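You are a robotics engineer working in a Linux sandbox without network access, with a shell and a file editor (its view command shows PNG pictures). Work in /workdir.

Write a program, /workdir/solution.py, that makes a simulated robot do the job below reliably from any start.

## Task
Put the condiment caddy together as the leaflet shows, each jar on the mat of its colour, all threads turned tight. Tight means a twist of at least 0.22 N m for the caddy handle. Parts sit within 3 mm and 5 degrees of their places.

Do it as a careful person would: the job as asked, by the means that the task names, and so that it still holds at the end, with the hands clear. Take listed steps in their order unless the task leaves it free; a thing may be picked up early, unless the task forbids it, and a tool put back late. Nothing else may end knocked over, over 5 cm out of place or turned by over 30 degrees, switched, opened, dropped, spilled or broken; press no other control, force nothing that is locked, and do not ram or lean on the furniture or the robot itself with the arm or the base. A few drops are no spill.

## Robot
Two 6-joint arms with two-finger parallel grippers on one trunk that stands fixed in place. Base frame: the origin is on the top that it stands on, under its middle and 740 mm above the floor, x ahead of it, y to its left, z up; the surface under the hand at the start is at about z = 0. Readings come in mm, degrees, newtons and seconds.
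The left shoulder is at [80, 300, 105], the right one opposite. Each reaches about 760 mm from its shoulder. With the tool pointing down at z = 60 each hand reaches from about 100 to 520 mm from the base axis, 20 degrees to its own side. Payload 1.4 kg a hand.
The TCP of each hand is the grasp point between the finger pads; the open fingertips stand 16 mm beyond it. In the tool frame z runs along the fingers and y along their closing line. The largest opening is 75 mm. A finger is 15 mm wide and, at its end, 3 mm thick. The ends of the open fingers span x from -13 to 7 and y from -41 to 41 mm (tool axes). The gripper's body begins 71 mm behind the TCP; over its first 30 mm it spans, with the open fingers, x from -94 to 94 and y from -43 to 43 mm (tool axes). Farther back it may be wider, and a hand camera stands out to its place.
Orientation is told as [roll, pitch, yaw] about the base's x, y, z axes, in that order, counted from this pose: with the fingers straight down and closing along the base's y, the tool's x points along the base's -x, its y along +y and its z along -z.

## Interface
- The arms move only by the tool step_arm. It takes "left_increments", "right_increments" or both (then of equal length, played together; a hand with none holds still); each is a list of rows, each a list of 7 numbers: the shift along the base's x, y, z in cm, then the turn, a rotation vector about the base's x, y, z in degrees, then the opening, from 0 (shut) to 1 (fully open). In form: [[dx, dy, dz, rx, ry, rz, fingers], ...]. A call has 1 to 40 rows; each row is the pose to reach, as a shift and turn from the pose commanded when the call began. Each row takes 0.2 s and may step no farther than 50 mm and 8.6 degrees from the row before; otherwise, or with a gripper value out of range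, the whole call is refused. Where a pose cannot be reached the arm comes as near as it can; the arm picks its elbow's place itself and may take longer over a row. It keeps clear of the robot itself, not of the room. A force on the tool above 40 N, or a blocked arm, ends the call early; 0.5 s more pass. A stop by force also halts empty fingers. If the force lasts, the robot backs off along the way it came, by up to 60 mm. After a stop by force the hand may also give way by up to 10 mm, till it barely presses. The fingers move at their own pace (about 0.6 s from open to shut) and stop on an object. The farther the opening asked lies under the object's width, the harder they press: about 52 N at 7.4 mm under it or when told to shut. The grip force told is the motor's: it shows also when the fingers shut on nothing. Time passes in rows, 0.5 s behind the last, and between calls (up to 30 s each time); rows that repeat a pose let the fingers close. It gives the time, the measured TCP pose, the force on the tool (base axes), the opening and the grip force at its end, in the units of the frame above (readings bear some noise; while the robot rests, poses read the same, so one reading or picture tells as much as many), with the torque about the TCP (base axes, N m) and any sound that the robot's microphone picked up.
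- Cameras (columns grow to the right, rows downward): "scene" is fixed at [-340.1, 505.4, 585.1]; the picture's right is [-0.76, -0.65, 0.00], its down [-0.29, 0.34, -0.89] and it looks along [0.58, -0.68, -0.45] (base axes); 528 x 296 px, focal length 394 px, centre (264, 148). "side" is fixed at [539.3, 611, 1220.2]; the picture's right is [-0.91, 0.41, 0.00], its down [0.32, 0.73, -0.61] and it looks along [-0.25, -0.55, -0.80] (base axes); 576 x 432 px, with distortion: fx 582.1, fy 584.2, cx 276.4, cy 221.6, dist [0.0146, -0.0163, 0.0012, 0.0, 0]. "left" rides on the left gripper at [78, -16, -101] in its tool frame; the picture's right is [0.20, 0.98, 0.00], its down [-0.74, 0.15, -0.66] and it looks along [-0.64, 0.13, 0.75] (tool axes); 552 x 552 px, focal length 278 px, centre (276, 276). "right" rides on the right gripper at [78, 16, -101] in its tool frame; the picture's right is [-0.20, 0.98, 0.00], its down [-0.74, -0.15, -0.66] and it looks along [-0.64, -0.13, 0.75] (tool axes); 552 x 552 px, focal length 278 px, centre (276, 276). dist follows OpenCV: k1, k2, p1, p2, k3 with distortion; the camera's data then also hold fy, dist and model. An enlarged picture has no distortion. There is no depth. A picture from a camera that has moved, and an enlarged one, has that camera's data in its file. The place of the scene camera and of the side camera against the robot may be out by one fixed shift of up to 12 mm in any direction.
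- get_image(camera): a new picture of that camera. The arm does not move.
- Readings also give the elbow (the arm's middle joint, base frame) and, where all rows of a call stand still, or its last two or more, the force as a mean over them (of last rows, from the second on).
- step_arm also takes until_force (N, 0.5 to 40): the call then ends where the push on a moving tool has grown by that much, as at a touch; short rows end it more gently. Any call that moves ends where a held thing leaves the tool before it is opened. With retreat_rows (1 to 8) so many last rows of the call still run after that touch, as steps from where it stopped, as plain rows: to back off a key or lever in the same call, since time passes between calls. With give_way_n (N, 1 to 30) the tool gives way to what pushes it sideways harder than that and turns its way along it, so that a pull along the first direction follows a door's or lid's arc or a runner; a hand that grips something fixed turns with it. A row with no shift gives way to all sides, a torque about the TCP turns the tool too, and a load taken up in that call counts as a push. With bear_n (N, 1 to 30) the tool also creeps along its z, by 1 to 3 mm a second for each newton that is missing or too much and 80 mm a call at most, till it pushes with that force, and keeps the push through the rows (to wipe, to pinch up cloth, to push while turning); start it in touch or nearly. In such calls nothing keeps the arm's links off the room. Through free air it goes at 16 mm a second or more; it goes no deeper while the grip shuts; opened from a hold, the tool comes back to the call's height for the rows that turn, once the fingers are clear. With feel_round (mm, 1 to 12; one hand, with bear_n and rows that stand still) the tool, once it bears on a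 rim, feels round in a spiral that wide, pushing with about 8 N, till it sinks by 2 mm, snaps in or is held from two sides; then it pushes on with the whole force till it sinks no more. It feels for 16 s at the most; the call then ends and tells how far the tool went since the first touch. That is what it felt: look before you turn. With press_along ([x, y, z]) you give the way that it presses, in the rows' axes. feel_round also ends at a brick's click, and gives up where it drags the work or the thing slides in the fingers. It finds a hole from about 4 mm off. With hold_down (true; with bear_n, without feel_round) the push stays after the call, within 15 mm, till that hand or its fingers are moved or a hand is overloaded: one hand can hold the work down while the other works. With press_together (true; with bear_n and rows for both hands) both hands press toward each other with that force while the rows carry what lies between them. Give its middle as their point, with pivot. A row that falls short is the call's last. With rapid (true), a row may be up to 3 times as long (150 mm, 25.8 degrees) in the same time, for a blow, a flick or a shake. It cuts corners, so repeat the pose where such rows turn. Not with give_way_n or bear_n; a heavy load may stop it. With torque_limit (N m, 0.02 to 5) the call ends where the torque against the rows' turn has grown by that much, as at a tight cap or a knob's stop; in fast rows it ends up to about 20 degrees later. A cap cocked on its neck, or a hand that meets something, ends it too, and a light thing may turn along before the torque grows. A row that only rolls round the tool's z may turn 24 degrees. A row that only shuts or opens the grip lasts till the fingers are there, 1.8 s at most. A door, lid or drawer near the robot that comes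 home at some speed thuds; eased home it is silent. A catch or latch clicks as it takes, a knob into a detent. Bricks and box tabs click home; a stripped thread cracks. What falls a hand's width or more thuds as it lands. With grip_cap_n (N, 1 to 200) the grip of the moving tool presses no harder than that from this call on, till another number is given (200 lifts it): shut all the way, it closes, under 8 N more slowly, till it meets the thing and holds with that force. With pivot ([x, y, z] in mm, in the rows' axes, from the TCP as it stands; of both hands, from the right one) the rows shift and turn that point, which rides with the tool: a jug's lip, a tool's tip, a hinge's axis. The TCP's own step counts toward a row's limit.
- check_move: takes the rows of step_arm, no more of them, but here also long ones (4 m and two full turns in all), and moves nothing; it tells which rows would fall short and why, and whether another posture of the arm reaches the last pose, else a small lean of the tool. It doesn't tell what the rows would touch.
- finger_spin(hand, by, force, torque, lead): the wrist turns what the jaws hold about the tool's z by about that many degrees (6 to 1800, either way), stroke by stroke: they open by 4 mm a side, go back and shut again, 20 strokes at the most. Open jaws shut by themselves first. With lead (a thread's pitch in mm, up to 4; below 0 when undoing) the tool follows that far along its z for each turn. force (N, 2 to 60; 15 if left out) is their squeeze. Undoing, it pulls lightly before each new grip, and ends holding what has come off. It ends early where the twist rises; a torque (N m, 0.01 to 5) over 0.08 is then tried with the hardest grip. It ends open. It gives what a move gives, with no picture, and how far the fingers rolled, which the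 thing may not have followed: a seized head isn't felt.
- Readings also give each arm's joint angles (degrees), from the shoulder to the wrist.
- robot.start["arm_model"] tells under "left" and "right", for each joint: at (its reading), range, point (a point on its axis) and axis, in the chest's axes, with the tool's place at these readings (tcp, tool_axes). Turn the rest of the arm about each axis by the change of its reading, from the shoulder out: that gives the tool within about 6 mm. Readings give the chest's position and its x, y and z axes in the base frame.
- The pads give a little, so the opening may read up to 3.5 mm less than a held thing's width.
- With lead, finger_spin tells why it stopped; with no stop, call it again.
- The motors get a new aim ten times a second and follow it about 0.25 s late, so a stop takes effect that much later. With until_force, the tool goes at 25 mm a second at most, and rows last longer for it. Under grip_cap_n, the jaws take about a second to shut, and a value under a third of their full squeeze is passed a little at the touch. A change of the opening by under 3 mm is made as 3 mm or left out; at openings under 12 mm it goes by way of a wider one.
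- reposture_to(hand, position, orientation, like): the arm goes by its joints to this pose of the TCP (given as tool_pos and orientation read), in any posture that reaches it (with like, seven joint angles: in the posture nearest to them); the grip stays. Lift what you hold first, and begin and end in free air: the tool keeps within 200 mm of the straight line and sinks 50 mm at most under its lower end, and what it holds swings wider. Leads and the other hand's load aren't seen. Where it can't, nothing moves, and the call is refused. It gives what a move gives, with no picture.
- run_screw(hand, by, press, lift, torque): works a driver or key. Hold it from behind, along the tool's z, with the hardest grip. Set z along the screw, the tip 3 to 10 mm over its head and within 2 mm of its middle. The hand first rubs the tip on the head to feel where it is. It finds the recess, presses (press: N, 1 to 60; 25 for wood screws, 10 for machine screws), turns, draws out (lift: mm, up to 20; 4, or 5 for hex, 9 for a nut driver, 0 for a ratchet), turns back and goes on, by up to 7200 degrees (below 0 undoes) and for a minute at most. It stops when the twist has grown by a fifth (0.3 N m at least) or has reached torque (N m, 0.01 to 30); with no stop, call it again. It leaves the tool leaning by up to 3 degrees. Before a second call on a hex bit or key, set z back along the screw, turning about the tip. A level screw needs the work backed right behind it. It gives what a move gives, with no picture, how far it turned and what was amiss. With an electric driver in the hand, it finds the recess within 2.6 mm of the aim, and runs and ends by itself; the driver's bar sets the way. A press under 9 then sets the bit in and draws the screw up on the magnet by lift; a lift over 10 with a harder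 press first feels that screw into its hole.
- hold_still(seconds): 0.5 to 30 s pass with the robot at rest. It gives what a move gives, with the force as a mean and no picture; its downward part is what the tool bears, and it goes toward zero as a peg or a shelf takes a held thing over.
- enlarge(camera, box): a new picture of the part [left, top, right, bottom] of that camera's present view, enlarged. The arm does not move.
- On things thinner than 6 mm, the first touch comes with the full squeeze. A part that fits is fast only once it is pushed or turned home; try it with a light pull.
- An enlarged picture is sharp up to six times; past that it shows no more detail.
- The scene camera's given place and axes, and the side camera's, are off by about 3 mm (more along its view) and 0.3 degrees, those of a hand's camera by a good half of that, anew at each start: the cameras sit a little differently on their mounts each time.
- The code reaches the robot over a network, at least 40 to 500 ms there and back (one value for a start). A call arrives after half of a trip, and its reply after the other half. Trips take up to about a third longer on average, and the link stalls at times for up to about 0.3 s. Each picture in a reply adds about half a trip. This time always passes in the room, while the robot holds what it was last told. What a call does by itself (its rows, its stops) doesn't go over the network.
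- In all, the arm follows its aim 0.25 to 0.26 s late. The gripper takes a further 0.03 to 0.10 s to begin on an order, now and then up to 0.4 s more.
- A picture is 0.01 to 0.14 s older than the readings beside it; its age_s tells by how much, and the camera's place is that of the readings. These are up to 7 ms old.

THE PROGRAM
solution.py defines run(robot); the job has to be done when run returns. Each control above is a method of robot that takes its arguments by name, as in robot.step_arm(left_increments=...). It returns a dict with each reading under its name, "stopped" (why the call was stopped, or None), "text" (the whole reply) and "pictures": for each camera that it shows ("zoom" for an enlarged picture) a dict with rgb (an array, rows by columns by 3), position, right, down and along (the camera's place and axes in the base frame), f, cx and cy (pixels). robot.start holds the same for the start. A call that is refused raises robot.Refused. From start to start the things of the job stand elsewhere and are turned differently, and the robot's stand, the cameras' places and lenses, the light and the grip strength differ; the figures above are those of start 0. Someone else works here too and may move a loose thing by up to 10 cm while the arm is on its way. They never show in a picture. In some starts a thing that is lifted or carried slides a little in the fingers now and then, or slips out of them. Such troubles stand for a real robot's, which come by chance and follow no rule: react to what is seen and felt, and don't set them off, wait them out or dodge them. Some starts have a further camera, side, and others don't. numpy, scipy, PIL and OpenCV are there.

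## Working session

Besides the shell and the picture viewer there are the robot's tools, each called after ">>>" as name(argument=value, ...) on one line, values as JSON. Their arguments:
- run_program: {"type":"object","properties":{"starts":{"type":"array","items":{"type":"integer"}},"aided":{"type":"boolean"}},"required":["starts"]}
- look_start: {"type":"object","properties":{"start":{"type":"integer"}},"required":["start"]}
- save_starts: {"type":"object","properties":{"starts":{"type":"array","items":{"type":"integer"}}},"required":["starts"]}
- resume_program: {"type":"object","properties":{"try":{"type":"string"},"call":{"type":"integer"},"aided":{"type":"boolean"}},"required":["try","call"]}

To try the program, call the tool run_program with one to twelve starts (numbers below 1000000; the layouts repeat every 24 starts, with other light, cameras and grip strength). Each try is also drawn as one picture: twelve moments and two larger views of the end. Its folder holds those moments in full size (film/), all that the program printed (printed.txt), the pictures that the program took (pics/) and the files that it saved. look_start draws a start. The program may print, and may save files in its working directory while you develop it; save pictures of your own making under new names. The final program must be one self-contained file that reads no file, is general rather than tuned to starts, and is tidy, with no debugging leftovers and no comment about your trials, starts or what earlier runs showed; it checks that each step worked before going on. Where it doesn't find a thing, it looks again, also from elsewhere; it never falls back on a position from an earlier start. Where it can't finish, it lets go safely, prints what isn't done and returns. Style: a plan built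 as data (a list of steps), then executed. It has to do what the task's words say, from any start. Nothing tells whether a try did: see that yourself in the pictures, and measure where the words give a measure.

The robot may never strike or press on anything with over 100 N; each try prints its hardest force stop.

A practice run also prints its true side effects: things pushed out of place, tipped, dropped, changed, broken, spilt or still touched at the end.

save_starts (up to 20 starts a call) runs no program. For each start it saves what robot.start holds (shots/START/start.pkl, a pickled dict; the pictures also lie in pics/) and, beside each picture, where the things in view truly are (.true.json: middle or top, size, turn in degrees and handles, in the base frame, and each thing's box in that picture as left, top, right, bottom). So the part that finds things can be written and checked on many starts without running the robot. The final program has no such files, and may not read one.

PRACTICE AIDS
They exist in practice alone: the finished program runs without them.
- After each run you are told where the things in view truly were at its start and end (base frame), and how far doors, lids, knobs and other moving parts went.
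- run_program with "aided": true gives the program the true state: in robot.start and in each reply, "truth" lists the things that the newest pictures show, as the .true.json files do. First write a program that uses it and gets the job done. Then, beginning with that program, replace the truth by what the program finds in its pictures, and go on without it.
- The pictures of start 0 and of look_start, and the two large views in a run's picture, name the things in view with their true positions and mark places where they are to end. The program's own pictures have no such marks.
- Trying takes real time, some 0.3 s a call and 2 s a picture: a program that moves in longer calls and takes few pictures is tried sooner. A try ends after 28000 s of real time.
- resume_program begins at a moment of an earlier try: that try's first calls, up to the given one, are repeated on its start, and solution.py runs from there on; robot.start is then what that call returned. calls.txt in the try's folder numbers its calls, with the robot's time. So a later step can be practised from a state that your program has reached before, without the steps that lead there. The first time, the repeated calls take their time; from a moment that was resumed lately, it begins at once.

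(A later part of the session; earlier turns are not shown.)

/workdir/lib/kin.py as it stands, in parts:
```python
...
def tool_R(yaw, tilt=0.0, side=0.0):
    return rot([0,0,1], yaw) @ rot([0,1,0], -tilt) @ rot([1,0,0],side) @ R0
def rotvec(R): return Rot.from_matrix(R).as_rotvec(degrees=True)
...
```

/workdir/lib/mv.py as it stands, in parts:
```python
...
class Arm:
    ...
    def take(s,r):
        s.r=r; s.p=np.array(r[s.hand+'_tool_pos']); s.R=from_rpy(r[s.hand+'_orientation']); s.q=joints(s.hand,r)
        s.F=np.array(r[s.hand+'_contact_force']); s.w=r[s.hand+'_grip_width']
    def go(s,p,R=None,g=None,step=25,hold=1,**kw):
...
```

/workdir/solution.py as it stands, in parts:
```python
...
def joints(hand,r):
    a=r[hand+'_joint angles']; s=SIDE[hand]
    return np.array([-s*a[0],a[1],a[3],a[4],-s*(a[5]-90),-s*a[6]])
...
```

View /workdir/pics/m1.png

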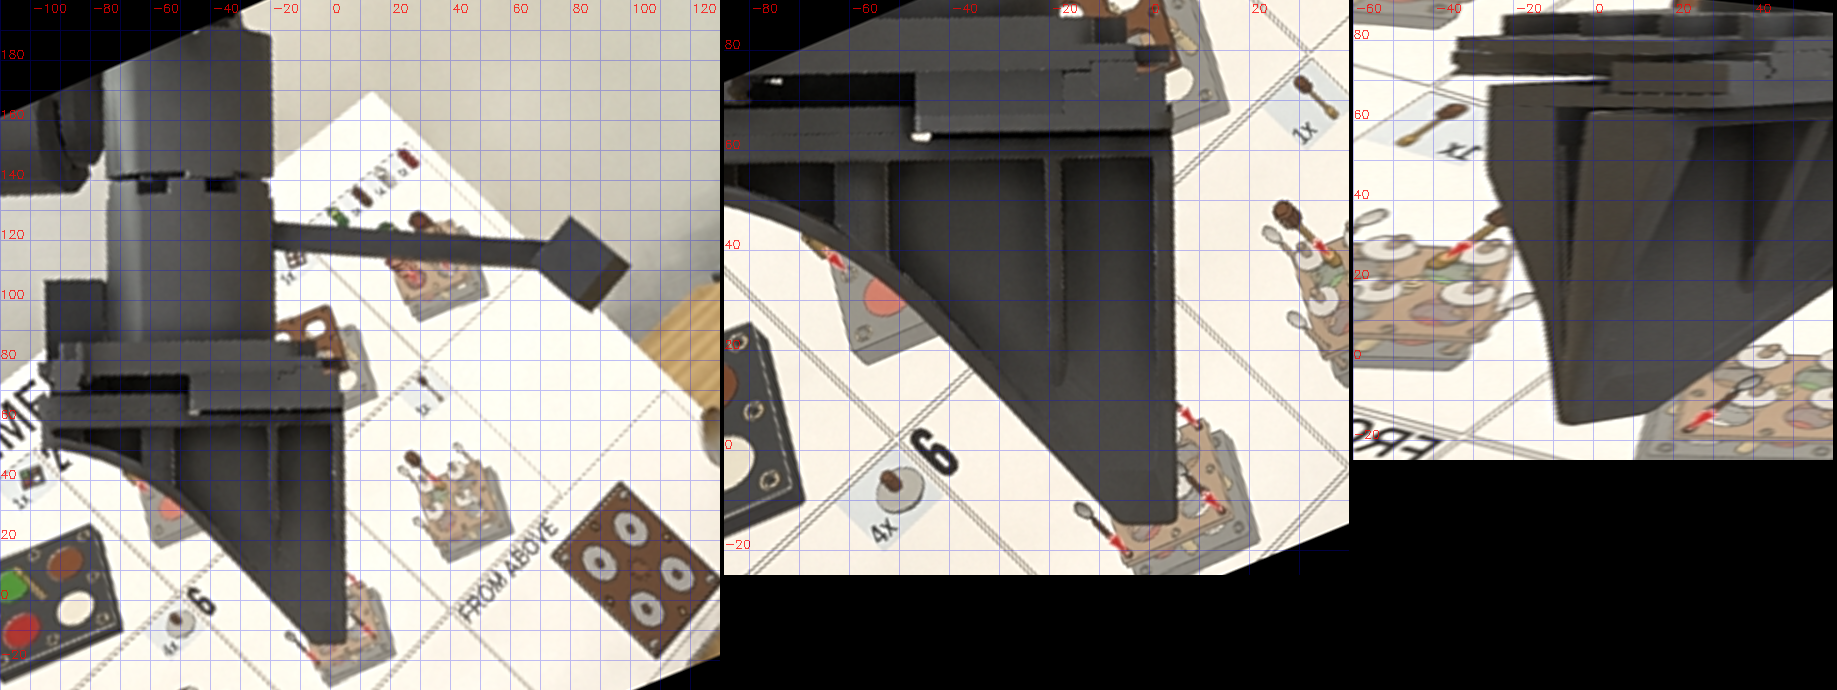

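View /workdir/pics/m2.png

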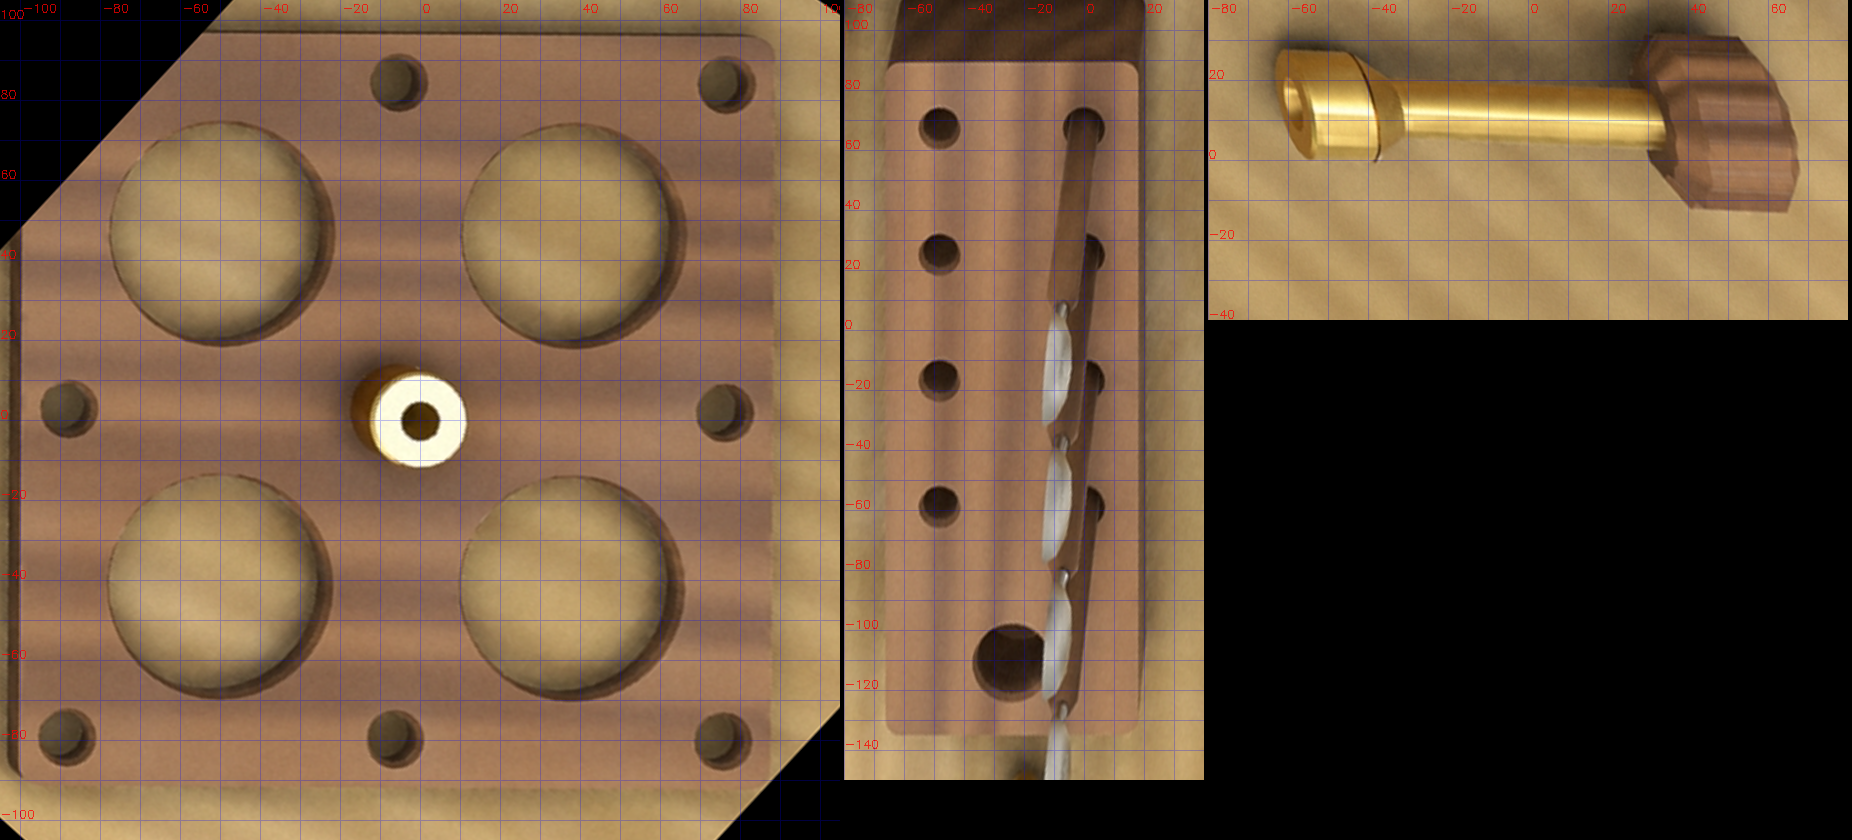

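```bash
cd /workdir
cat > exp.py <<'E'
np.set_printoptions(precision=1,suppress=True)
def run(robot):
    a=Arm(robot,'right')
    a.go(a.p*[1,1,0]+[-20,0,170],tool_R(0,5))
    def pr(t): print(t,a.r['t'],a.p-a.cp,rotvec(a.R@a.cR.T),a.F)
    for P,R in (([300,-300,190],tool_R(0,15)),([330,-100,190],tool_R(30,15)),([200,-400,190],tool_R(40,10))):
        a.go(P,R,0.3,hold=0); pr('fast')
        for i in range(4): a.take(robot.hold_still(seconds=0.5)); pr(' hold')
        a.go(a.cp+[0,0,-30],step=6,hold=0); pr('down')
        for d in ([1,0,0],[0,1,0],[-1,-1,0]):
            a.go(a.cp+d,hold=2); pr(' d%s'%d)
        for i in range(4): a.go(a.cp+[0,0,-5],step=2,hold=0); pr(' slow')
        a.go(a.cp+[0,0,-15],step=2,hold=0,until_force=3); pr(' until')
E
cat lib/kin.py lib/mv.py exp.py > solution.py
```

```text
(no output)
```

>>> run_program(starts=[7])

```text
start 7: the program ran to its end; ended at 60 s after 43 calls; force stops 0; side effects: none; picture: runs/009_start7/film.png
truly, at the start (base frame, mm): caddy base middle [294.0, -223.0, 42.0], turned -85.0 degrees; ring plate middle [503.0, 41.0, 12.0], turned 83.0 degrees; brass pillar middle [419.0, -674.0, 22.0], turned 94.0 degrees; condiment spoon middle [404.0, -420.0, 69.0], turned -90.0 degrees; chilli flake jar middle [184.0, -624.0, 35.0], turned -105.0 degrees; jar lid middle [489.0, -594.0, 15.0], turned 62.0 degrees; brass pillar middle [193.0, -411.0, 22.0], turned 161.0 degrees; condiment spoon middle [404.0, -462.0, 69.0], turned -90.0 degrees; sugar jar middle [455.0, -199.0, 35.0], turned 58.0 degrees; jar lid middle [346.0, 178.0, 15.0], turned 170.0 degrees; brass pillar middle [451.0, -495.0, 22.0], turned 167.0 degrees; condiment spoon middle [404.0, -504.0, 69.0], turned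 -90.0 degrees; fish sauce jar middle [338.0, 8.0, 35.0], turned -16.0 degrees; jar lid middle [112.0, -95.0, 15.0], turned -75.0 degrees; brass pillar middle [264.0, -663.0, 22.0], turned -86.0 degrees; condiment spoon middle [404.0, -546.0, 69.0], turned -90.0 degrees
truly, at the end (base frame, mm): caddy base middle [294.0, -223.0, 42.0], turned -85.0 degrees; ring plate middle [503.0, 41.0, 12.0], turned 83.0 degrees; brass pillar middle [419.0, -674.0, 22.0], turned 94.0 degrees; condiment spoon middle [404.0, -420.0, 69.0], turned -90.0 degrees; chilli flake jar middle [184.0, -624.0, 35.0], turned -105.0 degrees; jar lid middle [489.0, -594.0, 15.0], turned 62.0 degrees; brass pillar middle [193.0, -411.0, 22.0], turned 161.0 degrees; condiment spoon middle [404.0, -462.0, 69.0], turned -90.0 degrees; sugar jar middle [455.0, -199.0, 35.0], turned 58.0 degrees; jar lid middle [346.0, 178.0, 15.0], turned 170.0 degrees; brass pillar middle [451.0, -495.0, 22.0], turned 167.0 degrees; condiment spoon middle [404.0, -504.0, 69.0], turned -90.0 degrees; fish sauce jar middle [338.0, 8.0, 35.0], turned -16.0 degrees; jar lid middle [112.0, -95.0, 15.0], turned -75.0 degrees; brass pillar middle [264.0, -663.0, 22.0], turned -86.0 degrees; condiment spoon middle [404.0, -546.0, 69.0], turned -90.0 degrees
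0.8 -1.1]
 hold 9.6 [-1.7 -0.1  0.5] [0.5 0.1 0.3] [-1.  -1.  -0.9]
down 11.4 [-0.7  1.5  0. ] [0.5 0.2 0.2] [-1.3 -0.3 -1. ]
 d[1, 0, 0] 12.6 [-1.3  1.4  0. ] [0.5 0.2 0.2] [ 0.5 -1.1  0.1]
 d[0, 1, 0] 13.7 [-1.3  0.4  0. ] [0.5 0.2 0.2] [ 0.2 -1.2  0.4]
 d[-1, -1, 0] 14.9 [-0.4  1.1  0. ] [0.5 0.2 0.2] [2.2 0.2 0.8]
 slow 16.1 [0.3 0.8 0.6] [0.5 0.1 0.2] [2.1 0.3 1.3]
 slow 17.2 [-0.1  1.3  0.5] [0.5 0.2 0.2] [0.1 1.  0.4]
 slow 18.4 [-0.5  1.   0.7] [0.5 0.2 0.1] [-0.9  0.9 -0.9]
 slow 19.6 [0.2 1.3 1.4] [0.5 0.  0.2] [ 1.3 -0.2  0.2]
 until 21.8 [1.1 1.  1.7] [0.5 0.  0.2] [1.1 0.1 0.4]
fast 24.2 [-1.   1.2 -1.2] [-0.   0.  -0.2] [-3.7 -3.7 -2.7]
 hold 25.3 [-0.7  1.5 -0.7] [ 0.1 -0.  -0.3] [-1.6 -1.5 -1.9]
 hold 26.4 [-0.7  1.5 -0.7] [ 0.1 -0.  -0.3] [-0.9 -1.2 -0.5]
 hold 27.4 [-0.7  1.6 -0.7] [ 0.1 -0.  -0.3] [-1.4 -0.8 -1.2]
 hold 28.5 [-0.5  1.6 -0.6] [ 0.1 -0.  -0.3] [-1.  -0.8 -0.9]
down 30.3 [ 0.5  0.3 -0.4] [-0.2  0.2 -0. ] [3.  2.3 2.8]
 d[1, 0, 0] 31.4 [-0.5  0.2 -0.8] [-0.3  0.3 -0. ] [ 0.5  0.6 -0.3]
 d[0, 1, 0] 32.6 [-0.5 -0.7 -0.8] [-0.3  0.3 -0. ] [-0.7 -1.   0.1]
 d[-1, -1, 0] 33.8 [ 0.6  0.1 -0.7] [-0.3  0.3 -0. ] [ 0.7 -0.1 -0.8]
 slow 35.0 [0.5 0.5 0.7] [-0.2  0.1 -0. ] [0.6 0.8 1.2]
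 slow 36.1 [0.6 0.5 0. ] [-0.2  0.2  0.1] [-0.3  1.8  0.8]
 slow 37.3 [0.4 0.5 0.2] [-0.2  0.2  0.1] [0.8 1.4 1.1]
 slow 38.5 [ 0.4 -0.8 -0.7] [-0.3  0.3  0.1] [1.3 1.6 1. ]
STOP stopped in row 5 (right hand): the force on the tool changed by as much as was asked; the commanded pose now lies on the row's line, as far along as the tool got
 until 40.0 [0. 0. 0.] [0. 0. 0.] [ 1.7  1.8 -0.4]
fast 43.1 [17.  36.8 -8.7] [ 0.4 -0.6 -1.6] [-0.7  1.2 -1.9]
 hold 44.2 [16.9 36.8 -8.7] [ 0.4 -0.6 -1.6] [ 0.6  1.1 -2. ]
 hold 45.2 [17.  36.8 -8.6] [ 0.4 -0.6 -1.6] [-0.1 -0.3 -0.8]
 hold 46.3 [17.  36.8 -8.6] [ 0.4 -0.6 -1.6] [-0.1  0.5 -1.9]
 hold 47.4 [17.  36.8 -8.6] [ 0.4 -0.6 -1.6] [-1.1  0.6 -0.7]
down 49.1 [16.8 37.7 -4.7] [ 0.4 -0.7 -1.6] [ 0.9 -0.8  1.1]
 d[1, 0, 0] 50.3 [16.4 37.9 -5. ] [ 0.4 -0.7 -1.5] [ 0.8 -0.7  1.5]
 d[0, 1, 0] 51.5 [16.4 36.9 -5. ] [ 0.4 -0.7 -1.5] [ 0.5 -1.2  1. ]
 d[-1, -1, 0] 52.6 [16.7 37.6 -5.4] [ 0.4 -0.7 -1.6] [ 1.  -0.2  0. ]
 slow 53.8 [16.8 37.3 -3.6] [ 0.4 -0.7 -1.6] [-0.5  0.1 -0.3]
 slow 55.0 [16.7 37.9 -4.2] [ 0.4 -0.7 -1.5] [0.3 0.1 0.4]
 slow 56.1 [16.9 37.8 -5. ] [ 0.4 -0.7 -1.5] [-0.6  0.1  0.9]
 slow 57.3 [17.1 37.3 -5.1] [ 0.4 -0.7 -1.6] [ 0.5 -0.1  0.4]
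 until 59.5 [17.5 37.  -5. ] [ 0.4 -0.7 -1.6] [0.8 0.8 0.7]
```

```bash
cd /workdir; cat > exp.py <<'E'
np.set_printoptions(precision=1,suppress=True)
def run(robot):
    a=Arm(robot,'right')
    a.go(a.p*[1,1,0]+[-20,0,170],tool_R(0,5))
    def pr(t): print(t,a.r['t'],a.p-a.cp,rotvec(a.R@a.cR.T),a.F,a.q,[l for l in a.r['text'].split('\n') if not l.startswith(('left_','right_','chest','t:','right joints'))])
    a.go([300,-300,190],tool_R(0,15)); pr('a')
    print(robot.check_move(right_increments=[[-10,-10,0,0,0,40,1],[0,0,20,0,0,0,1],[-25,25,0,0,0,0,1]])['text'])
    a.go([300,-300,290],tool_R(0,15)); pr('high')
    a.cp,a.cR=a.p,a.R
    a.go([200,-400,190],tool_R(40,10)); pr('b')
    a.cp,a.cR=a.p,a.R
    a.go([200,-100,190],tool_R(55,10)); pr('c')
    a.go([90,-50,190],tool_R(80,10)); pr('pole')
    a.cp,a.cR=a.p,a.R
    a.go([250,-100,190],tool_R(40,15)); pr('d')
    r=robot.reposture_to(hand='right',position=[300,-300,190],orientation=[0,-15,0]); a.take(r); a.cp=np.array([300,-300,190.]);a.cR=tool_R(0,15); pr('repost')
    a.go([300,-300,190],tool_R(0,15),0.2,hold=4,grip_cap_n=20); pr('g'); print(a.w)
E
cat lib/kin.py lib/mv.py exp.py > solution.py
```

```text
(no output)
```

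>>> run_program(starts=[7])

```text
start 7: the program ran to its end; ended at 22 s after 10 calls; force stops 0; side effects: none; picture: runs/010_start7/film.png
truly, at the start (base frame, mm): caddy base middle [294.0, -223.0, 42.0], turned -85.0 degrees; ring plate middle [503.0, 41.0, 12.0], turned 83.0 degrees; brass pillar middle [419.0, -674.0, 22.0], turned 94.0 degrees; condiment spoon middle [404.0, -420.0, 69.0], turned -90.0 degrees; chilli flake jar middle [184.0, -624.0, 35.0], turned -105.0 degrees; jar lid middle [489.0, -594.0, 15.0], turned 62.0 degrees; brass pillar middle [193.0, -411.0, 22.0], turned 161.0 degrees; condiment spoon middle [404.0, -462.0, 69.0], turned -90.0 degrees; sugar jar middle [455.0, -199.0, 35.0], turned 58.0 degrees; jar lid middle [346.0, 178.0, 15.0], turned 170.0 degrees; brass pillar middle [451.0, -495.0, 22.0], turned 167.0 degrees; condiment spoon middle [404.0, -504.0, 69.0], turned -90.0 degrees; fish sauce jar middle [338.0, 8.0, 35.0], turned -16.0 degrees; jar lid middle [112.0, -95.0, 15.0], turned -75.0 degrees; brass pillar middle [264.0, -663.0, 22.0], turned -86.0 degrees; condiment spoon middle [404.0, -546.0, 69.0], turned -90.0 degrees
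truly, at the end (base frame, mm): caddy base middle [294.0, -223.0, 42.0], turned -85.0 degrees; ring plate middle [503.0, 41.0, 12.0], turned 83.0 degrees; brass pillar middle [419.0, -674.0, 22.0], turned 94.0 degrees; condiment spoon middle [404.0, -420.0, 69.0], turned -90.0 degrees; chilli flake jar middle [184.0, -624.0, 35.0], turned -105.0 degrees; jar lid middle [489.0, -594.0, 15.0], turned 62.0 degrees; brass pillar middle [193.0, -411.0, 22.0], turned 161.0 degrees; condiment spoon middle [404.0, -462.0, 69.0], turned -90.0 degrees; sugar jar middle [455.0, -199.0, 35.0], turned 58.0 degrees; jar lid middle [346.0, 178.0, 15.0], turned 170.0 degrees; brass pillar middle [451.0, -495.0, 22.0], turned 167.0 degrees; condiment spoon middle [404.0, -504.0, 69.0], turned -90.0 degrees; fish sauce jar middle [338.0, 8.0, 35.0], turned -16.0 degrees; jar lid middle [112.0, -95.0, 15.0], turned -75.0 degrees; brass pillar middle [264.0, -663.0, 22.0], turned -86.0 degrees; condiment spoon middle [404.0, -546.0, 69.0], turned -90.0 degrees
a 5.6 [-1.3 -0.1  0.4] [0.3 0.2 0.4] [-1.7 -0.5 -1.2] [-0.2 -9.3 97.4 77.2 -0.4 -0.5] []
right hand would fall short: row 1, 2, 3 (row 1: joint 4 at its end (1 is at the shoulder); short by 25.0 mm and 7.0 degrees; no clear posture reaches the last pose from here; it does with the tool turned by [10.0, 11.0, 3.0] degrees about the base axes)
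high 6.8 [ -1.8   1.4 -53.4] [ 0.3 -0.1  0.4] [-1.2 -0.6 -2.1] [ 0.1 -6.  83.2 87.7 -0.3 -0.2] ['right hand out of reach, approached as far as the arm can: row 3 (row 3: joint 4 at its end (1 is at the shoulder); short by 14.0 mm and 0.0 degrees)']
b 8.2 [54.  48.  24.1] [  0.5  -2.8 -20.3] [ 1.  -0.2  2. ] [-13.2 -13.8  94.9  87.7  -6.  -32.4] ['right hand out of reach, approached as far as the arm can: row 4 (row 4: joint 4 at its end (1 is at the shoulder); short by 25.0 mm and 7.0 degrees)']
c 11.1 [-4.4 -0.6 -2.3] [0.3 0.2 0.1] [-0.9 -1.  -1. ] [55.5 -4.7 93.8 80.8 -0.3  0.5] []
pole 12.9 [-3.9  0.8  0.5] [ 0.5  0.3 -0. ] [-0.4 -1.  -0.3] [83.6 -2.5 91.1 81.   0.3  3.7] []
d 15.1 [-2.6  2.7 -3. ] [-0.5  0.1  0.4] [-3.2 -2.2 -3.5] [47.5 -1.5 91.1 75.9  2.   6.7] []
repost 16.4 [3.  0.2 0.5] [-0.4 -0.5 -0. ] [ 1.3 -0.2  1.2] [ 0.4 -9.  97.2 76.4  0.5  0.3] []
g 21.6 [0.4 0.2 0.1] [-0.1  0.  -0. ] [ 0.8  0.1 -0.2] [ 0.1 -9.2 97.3 76.9  0.1  0.1] []
14.8
```

```bash
cd /workdir; head -c 2500 runs/010_start7/printed.txt
```

```text
a 5.6 [-1.3 -0.1  0.4] [0.3 0.2 0.4] [-1.7 -0.5 -1.2] [-0.2 -9.3 97.4 77.2 -0.4 -0.5] []
right hand would fall short: row 1, 2, 3 (row 1: joint 4 at its end (1 is at the shoulder); short by 25.0 mm and 7.0 degrees; no clear posture reaches the last pose from here; it does with the tool turned by [10.0, 11.0, 3.0] degrees about the base axes)
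high 6.8 [ -1.8   1.4 -53.4] [ 0.3 -0.1  0.4] [-1.2 -0.6 -2.1] [ 0.1 -6.  83.2 87.7 -0.3 -0.2] ['right hand out of reach, approached as far as the arm can: row 3 (row 3: joint 4 at its end (1 is at the shoulder); short by 14.0 mm and 0.0 degrees)']
b 8.2 [54.  48.  24.1] [  0.5  -2.8 -20.3] [ 1.  -0.2  2. ] [-13.2 -13.8  94.9  87.7  -6.  -32.4] ['right hand out of reach, approached as far as the arm can: row 4 (row 4: joint 4 at its end (1 is at the shoulder); short by 25.0 mm and 7.0 degrees)']
c 11.1 [-4.4 -0.6 -2.3] [0.3 0.2 0.1] [-0.9 -1.  -1. ] [55.5 -4.7 93.8 80.8 -0.3  0.5] []
pole 12.9 [-3.9  0.8  0.5] [ 0.5  0.3 -0. ] [-0.4 -1.  -0.3] [83.6 -2.5 91.1 81.   0.3  3.7] []
d 15.1 [-2.6  2.7 -3. ] [-0.5  0.1  0.4] [-3.2 -2.2 -3.5] [47.5 -1.5 91.1 75.9  2.   6.7] []
repost 16.4 [3.  0.2 0.5] [-0.4 -0.5 -0. ] [ 1.3 -0.2  1.2] [ 0.4 -9.  97.2 76.4  0.5  0.3] []
g 21.6 [0.4 0.2 0.1] [-0.1  0.  -0. ] [ 0.8  0.1 -0.2] [ 0.1 -9.2 97.3 76.9  0.1  0.1] []
14.8
```

```bash
cd /workdir
mkdir -p src dev; cat > src/a_geometry.py <<'E'
"""Assemble the condiment caddy as its leaflet shows.

The hand cameras survey the table, both arms are calibrated on the caddy's base, and then PLAN is
carried out step by step.  Every part is located by fitting its edges in a picture: before it is
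taken, while it is held and after it has been put down.  Units are mm, degrees and newtons.
"""
import itertools
import math
from dataclasses import dataclass, field

import cv2
import numpy as np
from scipy.optimize import least_squares

# ---------------------------------------------------------------- poses (4 x 4 matrices)

X, Y, Z = np.eye(3)
FINGERS_DOWN = np.diag([-1.0, 1.0, -1.0, 1.0])


class Trouble(Exception):
    """An action did not work out."""


def shift(x, y=None, z=None):
    T = np.eye(4)
    T[:3, 3] = x if y is None else (x, y, z)
    return T


def turn(axis, degrees=1.0):
    T = np.eye(4)
    T[:3, :3] = cv2.Rodrigues(np.multiply(axis, math.radians(degrees)))[0]
    return T


def nudge(six):
    """The pose that a shift and a rotation vector describe."""
    T = turn(six[3:])
    T[:3, 3] = six[:3]
    return T


def as_six(T):
    R = T[:3, :3]
    axis = np.array([R[2, 1] - R[1, 2], R[0, 2] - R[2, 0], R[1, 0] - R[0, 1]]) / 2
    sine = np.linalg.norm(axis)
    return np.r_[T[:3, 3], axis * math.degrees(math.atan2(sine, (R.trace() - 1) / 2)) / max(sine, 1e-12)]


def inverse(T):
    return np.linalg.inv(T)


def carried(T, points):
    return np.asarray(points, float) @ T[:3, :3].T + T[:3, 3]


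def step_between(A, B):
    """Shift and rotation vector, in the base's axes, that lead from pose A to pose B."""
    return np.r_[B[:3, 3] - A[:3, 3], as_six(B @ inverse(A))[3:]]


def stepped(T, six):
    return shift(T[:3, 3] + six[:3]) @ turn(six[3:]) @ shift(-T[:3, 3]) @ T


def line(A, B, count):
    """Poses on the straight way from A (left out) to B."""
    six = step_between(A, B)
    return [stepped(A, six * k / count) for k in range(1, count + 1)]


def raised(T, height):
    return shift(0, 0, height) @ T


def standing(x, y, z=0.0, yaw=0.0):
    return shift(x, y, z) @ turn(Z, yaw)


def tool_pose(point, yaw, tilt):
    """Tool at a point, its camera looking toward yaw, its fingers tilted forward from straight down."""
    return shift(point) @ turn(Z, yaw) @ turn(Y, -tilt) @ FINGERS_DOWN


def heading(vector):
    return math.degrees(math.atan2(vector[1], vector[0]))


def lean(T):
    return math.degrees(math.acos(np.clip(T[2, 2], -1, 1)))


def wrapped(angle, period=360):
    return (angle + period / 2) % period - period / 2


def apart(A, B):
    """Level distance between two poses."""
    return math.hypot(*(A[:2, 3] - B[:2, 3]))


def unit(vectors):
    return vectors / np.maximum(np.linalg.norm(vectors, axis=-1, keepdims=True), 1e-9)


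# ---------------------------------------------------------------- the arms' build

SIDES = {"left": 1, "right": -1}
SHOULDER_OUT, UPPER_ARM, FOREARM, ELBOW_ZERO, WRIST = 20.0, 264.0, 252.2, 13.76, 73.94
WRIST_TO_TCP = np.array([44.0, 0.0, 166.4])
JOINT_LOW = np.array([-140.0, -60.0, 25.0, -88.0, -88.0, -118.0])
JOINT_HIGH = np.array([140.0, 110.0, 170.0, 88.0, 88.0, 118.0])
FULL_OPENING = 75.0


def arm_root(side):
    return np.array([60.0, 300.0 * side, 105.2])


def forward(side, q):
    """Tool pose for the joints: swing, shoulder, elbow, wrist pitch, wrist yaw, roll."""
    upper, fore, wrist = np.radians([q[1], q[1] + q[2] - ELBOW_ZERO, q[1] + q[2] + q[3]])
    out = SHOULDER_OUT + UPPER_ARM * math.sin(upper) + FOREARM * math.sin(fore) + WRIST * math.sin(wrist)
    up = UPPER_ARM * math.cos(upper) + FOREARM * math.cos(fore) + WRIST * math.cos(wrist)
    return (shift(arm_root(side)) @ turn(Z, q[0]) @ shift(out, 0, up) @ turn(Y, math.degrees(wrist))
            @ turn(X, q[4]) @ turn(Z, q[5]) @ shift(WRIST_TO_TCP))


def backward(side, T):
    """Joints for a tool pose, or None where the arm is too short."""
    centre = T[:3, 3] - T[:3, :3] @ WRIST_TO_TCP - arm_root(side)
    swing = heading(centre)
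    R = turn(Z, -swing)[:3, :3] @ T[:3, :3]
    pitch = math.atan2(R[0, 2], R[2, 2])
    out = math.hypot(centre[0], centre[1]) - SHOULDER_OUT - WRIST * math.sin(pitch)
    up = centre[2] - WRIST * math.cos(pitch)
    cosine = (out ** 2 + up ** 2 - UPPER_ARM ** 2 - FOREARM ** 2) / (2 * UPPER_ARM * FOREARM)
    if abs(cosine) > 1:
        return None
    bend = math.acos(cosine)
    shoulder = math.atan2(out, up) - math.atan2(FOREARM * math.sin(bend), UPPER_ARM + FOREARM * cosine)
    q = np.degrees([0, shoulder, bend, pitch - shoulder - bend, -math.asin(R[1, 2]), math.atan2(R[1, 0], R[1, 1])])
    return wrapped(q + [swing, 0, ELBOW_ZERO, -ELBOW_ZERO, 0, 0])


def gravity_torques(q):
    """About how hard the arm's own weight turns the shoulder, the elbow and the wrist (N m)."""
    upper, fore, wrist = np.sin(np.radians([q[1], q[1] + q[2] - ELBOW_ZERO, q[1] + q[2] + q[3]]))
    return np.cumsum([1.3 * wrist, 4.8 * fore, 8.1 * upper])[::-1]


# An arm's errors: joint zeros (6), sag per N m (3), shift of its foot (3), seat of its camera (6).
ERROR_MEAN = np.r_[np.zeros(6), 0.04, 0.08, 0.25, np.zeros(9)]
ERROR_SPREAD = np.r_[0.6, 0.6, 0.8, 3, 3, 3, 0.015, 0.08, 0.15, 12, 12, 12, 1.2, 1.2, 1.2, 0.15, 0.15, 0.15]


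def joint_errors(errors, q):
    return errors[:6] + np.r_[0, errors[6:9] * gravity_torques(q), 0, 0]


def true_tool(side, errors, q):
    return shift(errors[9:12]) @ forward(side, q + joint_errors(errors, q))
E
cat > /tmp/t.py <<'E'
exec(open('/workdir/src/a_geometry.py').read())
np.set_printoptions(precision=1,suppress=True)
q=np.array([10,20,80,70,25,-60.]); print(backward(1,forward(1,q)))
for yaw in (90,-90):
  for q in ([0,0,70,86,25,0],[0,-10,70,86,30,0],[0,-5,75,86,30,0],[0,-15,75,86,35,0],[0,-15,70,86,35,0]):
    for roll in (75,95,110):
        qq=np.array(q,float); qq[4]*=np.sign(yaw); qq[5]=-roll*np.sign(yaw)
        T=forward(1,qq); c=carried(T,[78,-16,-101])-[60,300,0]
        if yaw>0: print(qq,T[:3,3]-[60,300,0],c,100*T[:3,:3]@[-.3,0.1,.95],100*T[:3,:3]@[.2,.98,0])
E
python3 /tmp/t.py
```

```text
[ 10.  20.  80.  70.  25. -60.]
[  0.   0.  70.  86.  25. -75.] [ 303.4 -108.8  315.8] [ 248.2 -138.2  428.2] [ 38.7 -11.5 -91.6] [-90.2   5.5 -42.9]
[  0.   0.  70.  86.  25. -95.] [ 317.1 -110.   322.5] [ 287.5 -136.5  444.8] [ 28.5 -13.9 -95. ] [-92.5 -25.8 -28. ]
[   0.    0.   70.   86.   25. -110.] [ 327.7 -107.8  326.1] [ 316.9 -126.6  452.9] [ 21.3 -17.7 -96.2] [-86.9 -47.4 -14.5]
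[  0. -10.  70.  86.  30. -75.] [ 256.9 -120.   370.1] [ 181.9 -138.3  472.9] [ 53.3 -20.2 -82.4] [-81.1   5.2 -58.3]
[  0. -10.  70.  86.  30. -95.] [ 269.2 -121.2  379.2] [ 217.8 -136.7  496. ] [ 43.7 -22.4 -87.3] [-87.5 -24.7 -41.8]
[   0.  -10.   70.   86.   30. -110.] [ 279.2 -119.   384.4] [ 245.9 -127.2  508.4] [ 36.6 -26.  -89.5] [-85.3 -45.3 -26. ]
[  0.  -5.  75.  86.  30. -75.] [ 276.3 -120.   323.9] [ 220.2 -138.3  438.2] [ 38.2 -20.2 -90.3] [-90.    5.2 -43.4]
[  0.  -5.  75.  86.  30. -95.] [ 289.9 -121.2  330.7] [ 259.6 -136.7  454.7] [ 27.9 -22.4 -93.5] [-93.4 -24.7 -26. ]
[   0.   -5.   75.   86.   30. -110.] [ 300.7 -119.   334.2] [ 289.4 -127.2  462. ] [ 20.5 -26.  -94.5] [-88.5 -45.3 -10.8]
[  0. -15.  75.  86.  35. -75.] [ 228.3 -130.3  374.2] [ 152.6 -137.4  477.9] [ 52.1 -28.6 -80.6] [-80.8   5.  -58.7]
[  0. -15.  75.  86.  35. -95.] [ 240.5 -131.3  383.3] [ 188.6 -135.9  500.9] [ 42.4 -30.7 -85.3] [-88.6 -23.3 -40.1]
[   0.  -15.   75.   86.   35. -110.] [ 250.6 -129.3  388.4] [ 217.2 -126.9  512.6] [ 35.2 -34.2 -87.3] [-87.5 -42.9 -22.8]
[  0. -15.  70.  86.  35. -75.] [ 226.  -130.3  398.2] [ 141.6 -137.4  495. ] [ 58.9 -28.6 -75.7] [-75.4   5.  -65.5]
[  0. -15.  70.  86.  35. -95.] [ 237.4 -131.3  408.4] [ 175.5 -135.9  521. ] [ 49.7 -30.7 -81.3] [-84.8 -23.3 -47.7]
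[   0.  -15.   70.   86.   35. -110.] [ 247.  -129.3  414.4] [ 202.9 -126.9  535.1] [ 42.6 -34.2 -83.9] [-85.1 -42.9 -30.3]
```

```bash
cd /workdir; cat > src/c_arm.py <<'E'


# ---------------------------------------------------------------- one arm with its camera

def camera_pose(picture):
    u, _, v = np.linalg.svd(np.array([picture["right"], picture["down"], picture["along"]], float).T)
    T = shift(picture["position"])
    T[:3, :3] = u @ v
    return T


class Arm:
    """Poses that go in and out are true ones; joints are as the motors read them."""

    def __init__(self, robot, name):
        self.robot, self.name, self.side = robot, name, SIDES[name]
        self.errors = ERROR_MEAN.copy()
        self.load = None
        self.hold = np.eye(4)
        self.read(robot.start)
        self.opening = self.width

    def read(self, reply):
        roll, pitch, yaw = reply[self.name + "_orientation"]
        self.reading = (shift(reply[self.name + "_tool_pos"]) @ turn(Z, yaw) @ turn(Y, pitch) @ turn(X, roll)
                        @ FINGERS_DOWN)
        q = backward(self.side, self.reading)
        self.q = self.q if q is None else q
        self.width = reply[self.name + "_grip_width"]
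        self.force = np.array(reply[self.name + "_contact_force"])
        self.torque = np.array(reply[self.name + "_wrist_torque"])

    def tool_at(self, q):
        return true_tool(self.side, self.errors, q)

    @property
    def tool(self):
        return self.tool_at(self.q)

    def solve(self, T, margin=1.0):
        """Joints that bring the tool to a pose, or None if they are not within their ranges."""
        q = backward(self.side, shift(-self.errors[9:12]) @ T)
        if q is None:
            return None
        q = q - joint_errors(self.errors, q)
        return q if np.all(q > JOINT_LOW + margin) and np.all(q < JOINT_HIGH - margin) else None

    def solve_leaning(self, T, most=30):
        """Like solve, but the fingers may lean away from the arm's foot, which lets the hand go higher."""
        away = heading(T[:3, 3] - T[:3, :3] @ WRIST_TO_TCP - arm_root(self.side))
        axis = turn(Z, away)[:3, 1]
        for extra in range(0, most + 1, 2):
            q = self.solve(stepped(T, np.r_[0, 0, 0, -extra * axis]), 2.0)
            if q is not None:
                return q
        return None

    def play(self, joints, openings=None, **options):
        """Run through postures, one a row.  Returns why the arm stopped early, or None."""
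        openings = [self.opening] * len(joints) if openings is None else openings
        origin = self.reading
        for first in range(0, len(joints), 40):
            poses = [forward(self.side, q) for q in joints[first:first + 40]]
            rows = [[*(step_between(origin, T) * [0.1, 0.1, 0.1, 1, 1, 1]).tolist(), float(opening) / FULL_OPENING]
                    for T, opening in zip(poses, openings[first:])]
            try:
                reply = self.robot.step_arm(**{self.name + "_increments": rows}, **options)
            except self.robot.Refused as refusal:
                raise Trouble(f"the {self.name} arm refused a move: {refusal}")
            self.read(reply)
            self.opening = rows[-1][6] * FULL_OPENING
            if reply["stopped"] or "out of reach" in reply["text"]:
                return reply["stopped"] or "out of reach"
            origin = poses[-1]
        return None

    def sweep(self, postures, pace=40.0, **options):
        """Go through postures, easing in and out, at up to pace mm a row."""
        way = np.array([self.q, *postures])
        fine = np.concatenate([way[:1]] + [np.linspace(a, b, 9)[1:] for a, b in zip(way, way[1:])])
        poses = [forward(self.side, q) for q in fine]
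        steps = np.array([step_between(A, B) for A, B in zip(poses, poses[1:])])
        rows = np.maximum(np.linalg.norm(steps[:, :3], axis=1) / pace, np.linalg.norm(steps[:, 3:], axis=1) / 7.5)
        rows = np.r_[0, np.cumsum(rows + 1e-6)]
        k = np.arange(1, math.ceil(rows[-1]) + 3)
        marks = np.cumsum(np.minimum(np.minimum(k, k[::-1]), 3))
        marks = marks * rows[-1] / marks[-1]
        return self.play(np.array([np.interp(marks, rows, joint) for joint in fine.T]).T, **options)

    def straight(self, goal):
        """Postures on the straight way of the tool to a pose."""
        postures = [self.solve(T, 0.3) for T in line(self.tool, goal, 4)]
        if any(q is None for q in postures):
            raise Trouble(f"the {self.name} arm cannot reach a pose on its way")
        return postures

    def slide(self, goal, pace=12.0, **options):
        return self.sweep(self.straight(goal), pace, **options)

    def settle(self, goal, within=0.7):
        """Correct what the joints' friction leaves over."""
        for _ in range(4):
            if np.linalg.norm(step_between(self.tool, goal)[:2]) < within:
                return
            self.play(self.straight(goal)[-1:] * 2)

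    def grip(self, opening, **options):
        self.play([self.q] * 2, [opening] * 2, **options)

    def look(self):
        return View(self, self.robot.get_image(camera=self.name)["pictures"][self.name])
E
cat > dev/rec.py <<'E'


# ---- dev only
import pickle, time, copy
np.set_printoptions(precision=1, suppress=True, linewidth=170)
class Rec:
    def __init__(s, robot):
        s.r=robot; s.start=robot.start; s.Refused=robot.Refused; s.log=[('start',{},robot.start)]; s.n=0
    def __getattr__(s,name):
        def f(**k):
            s.n+=1
            r=getattr(s.r,name)(**k)
            c=dict(r); c['pictures']={n:{**p,'rgb':cv2.imencode('.png',p['rgb'])[1]} for n,p in r.get('pictures',{}).items()}
            s.log.append((name,k,c)); return r
        return f
    def dump(s): pickle.dump(s.log,open('rec.pkl','wb'))
E
cat > dev/survey.py <<'E'
class View:
    def __init__(s,a,p): pass
def run(robot):
    robot=Rec(robot)
    arms=[Arm(robot,n) for n in SIDES]
    for a in arms:
        a.opening=0
        print(a.sweep([a.solve_leaning(raised(a.tool,h)) for h in (40,80,120)]),end=' ')
    for a,b in (arms,arms[::-1]):
        s=a.side
        print(b.sweep([np.array([b.side*60,0,75,84,0,0.])]),end=' ')
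        for sw,w in [(-80,1),(-45,1),(-10,1),(25,1),(60,1),(75,-1),(40,-1),(5,-1),(-30,-1),(-60,-1)]:
            print(a.sweep([np.array([s*sw+w*s*15,5,75,84,25*w*s,-100.*w*s])]),end=' ')
            a.look()
    robot.dump()
E
cat > build.sh <<'E'
#!/bin/bash
cd /workdir; cat src/*.py > solution.py; if [ -n "$1" ]; then cat dev/rec.py "$@" >> solution.py; fi; python3 -m py_compile solution.py
E
chmod +x build.sh; ./build.sh dev/survey.py
```

```text
(no output)
```

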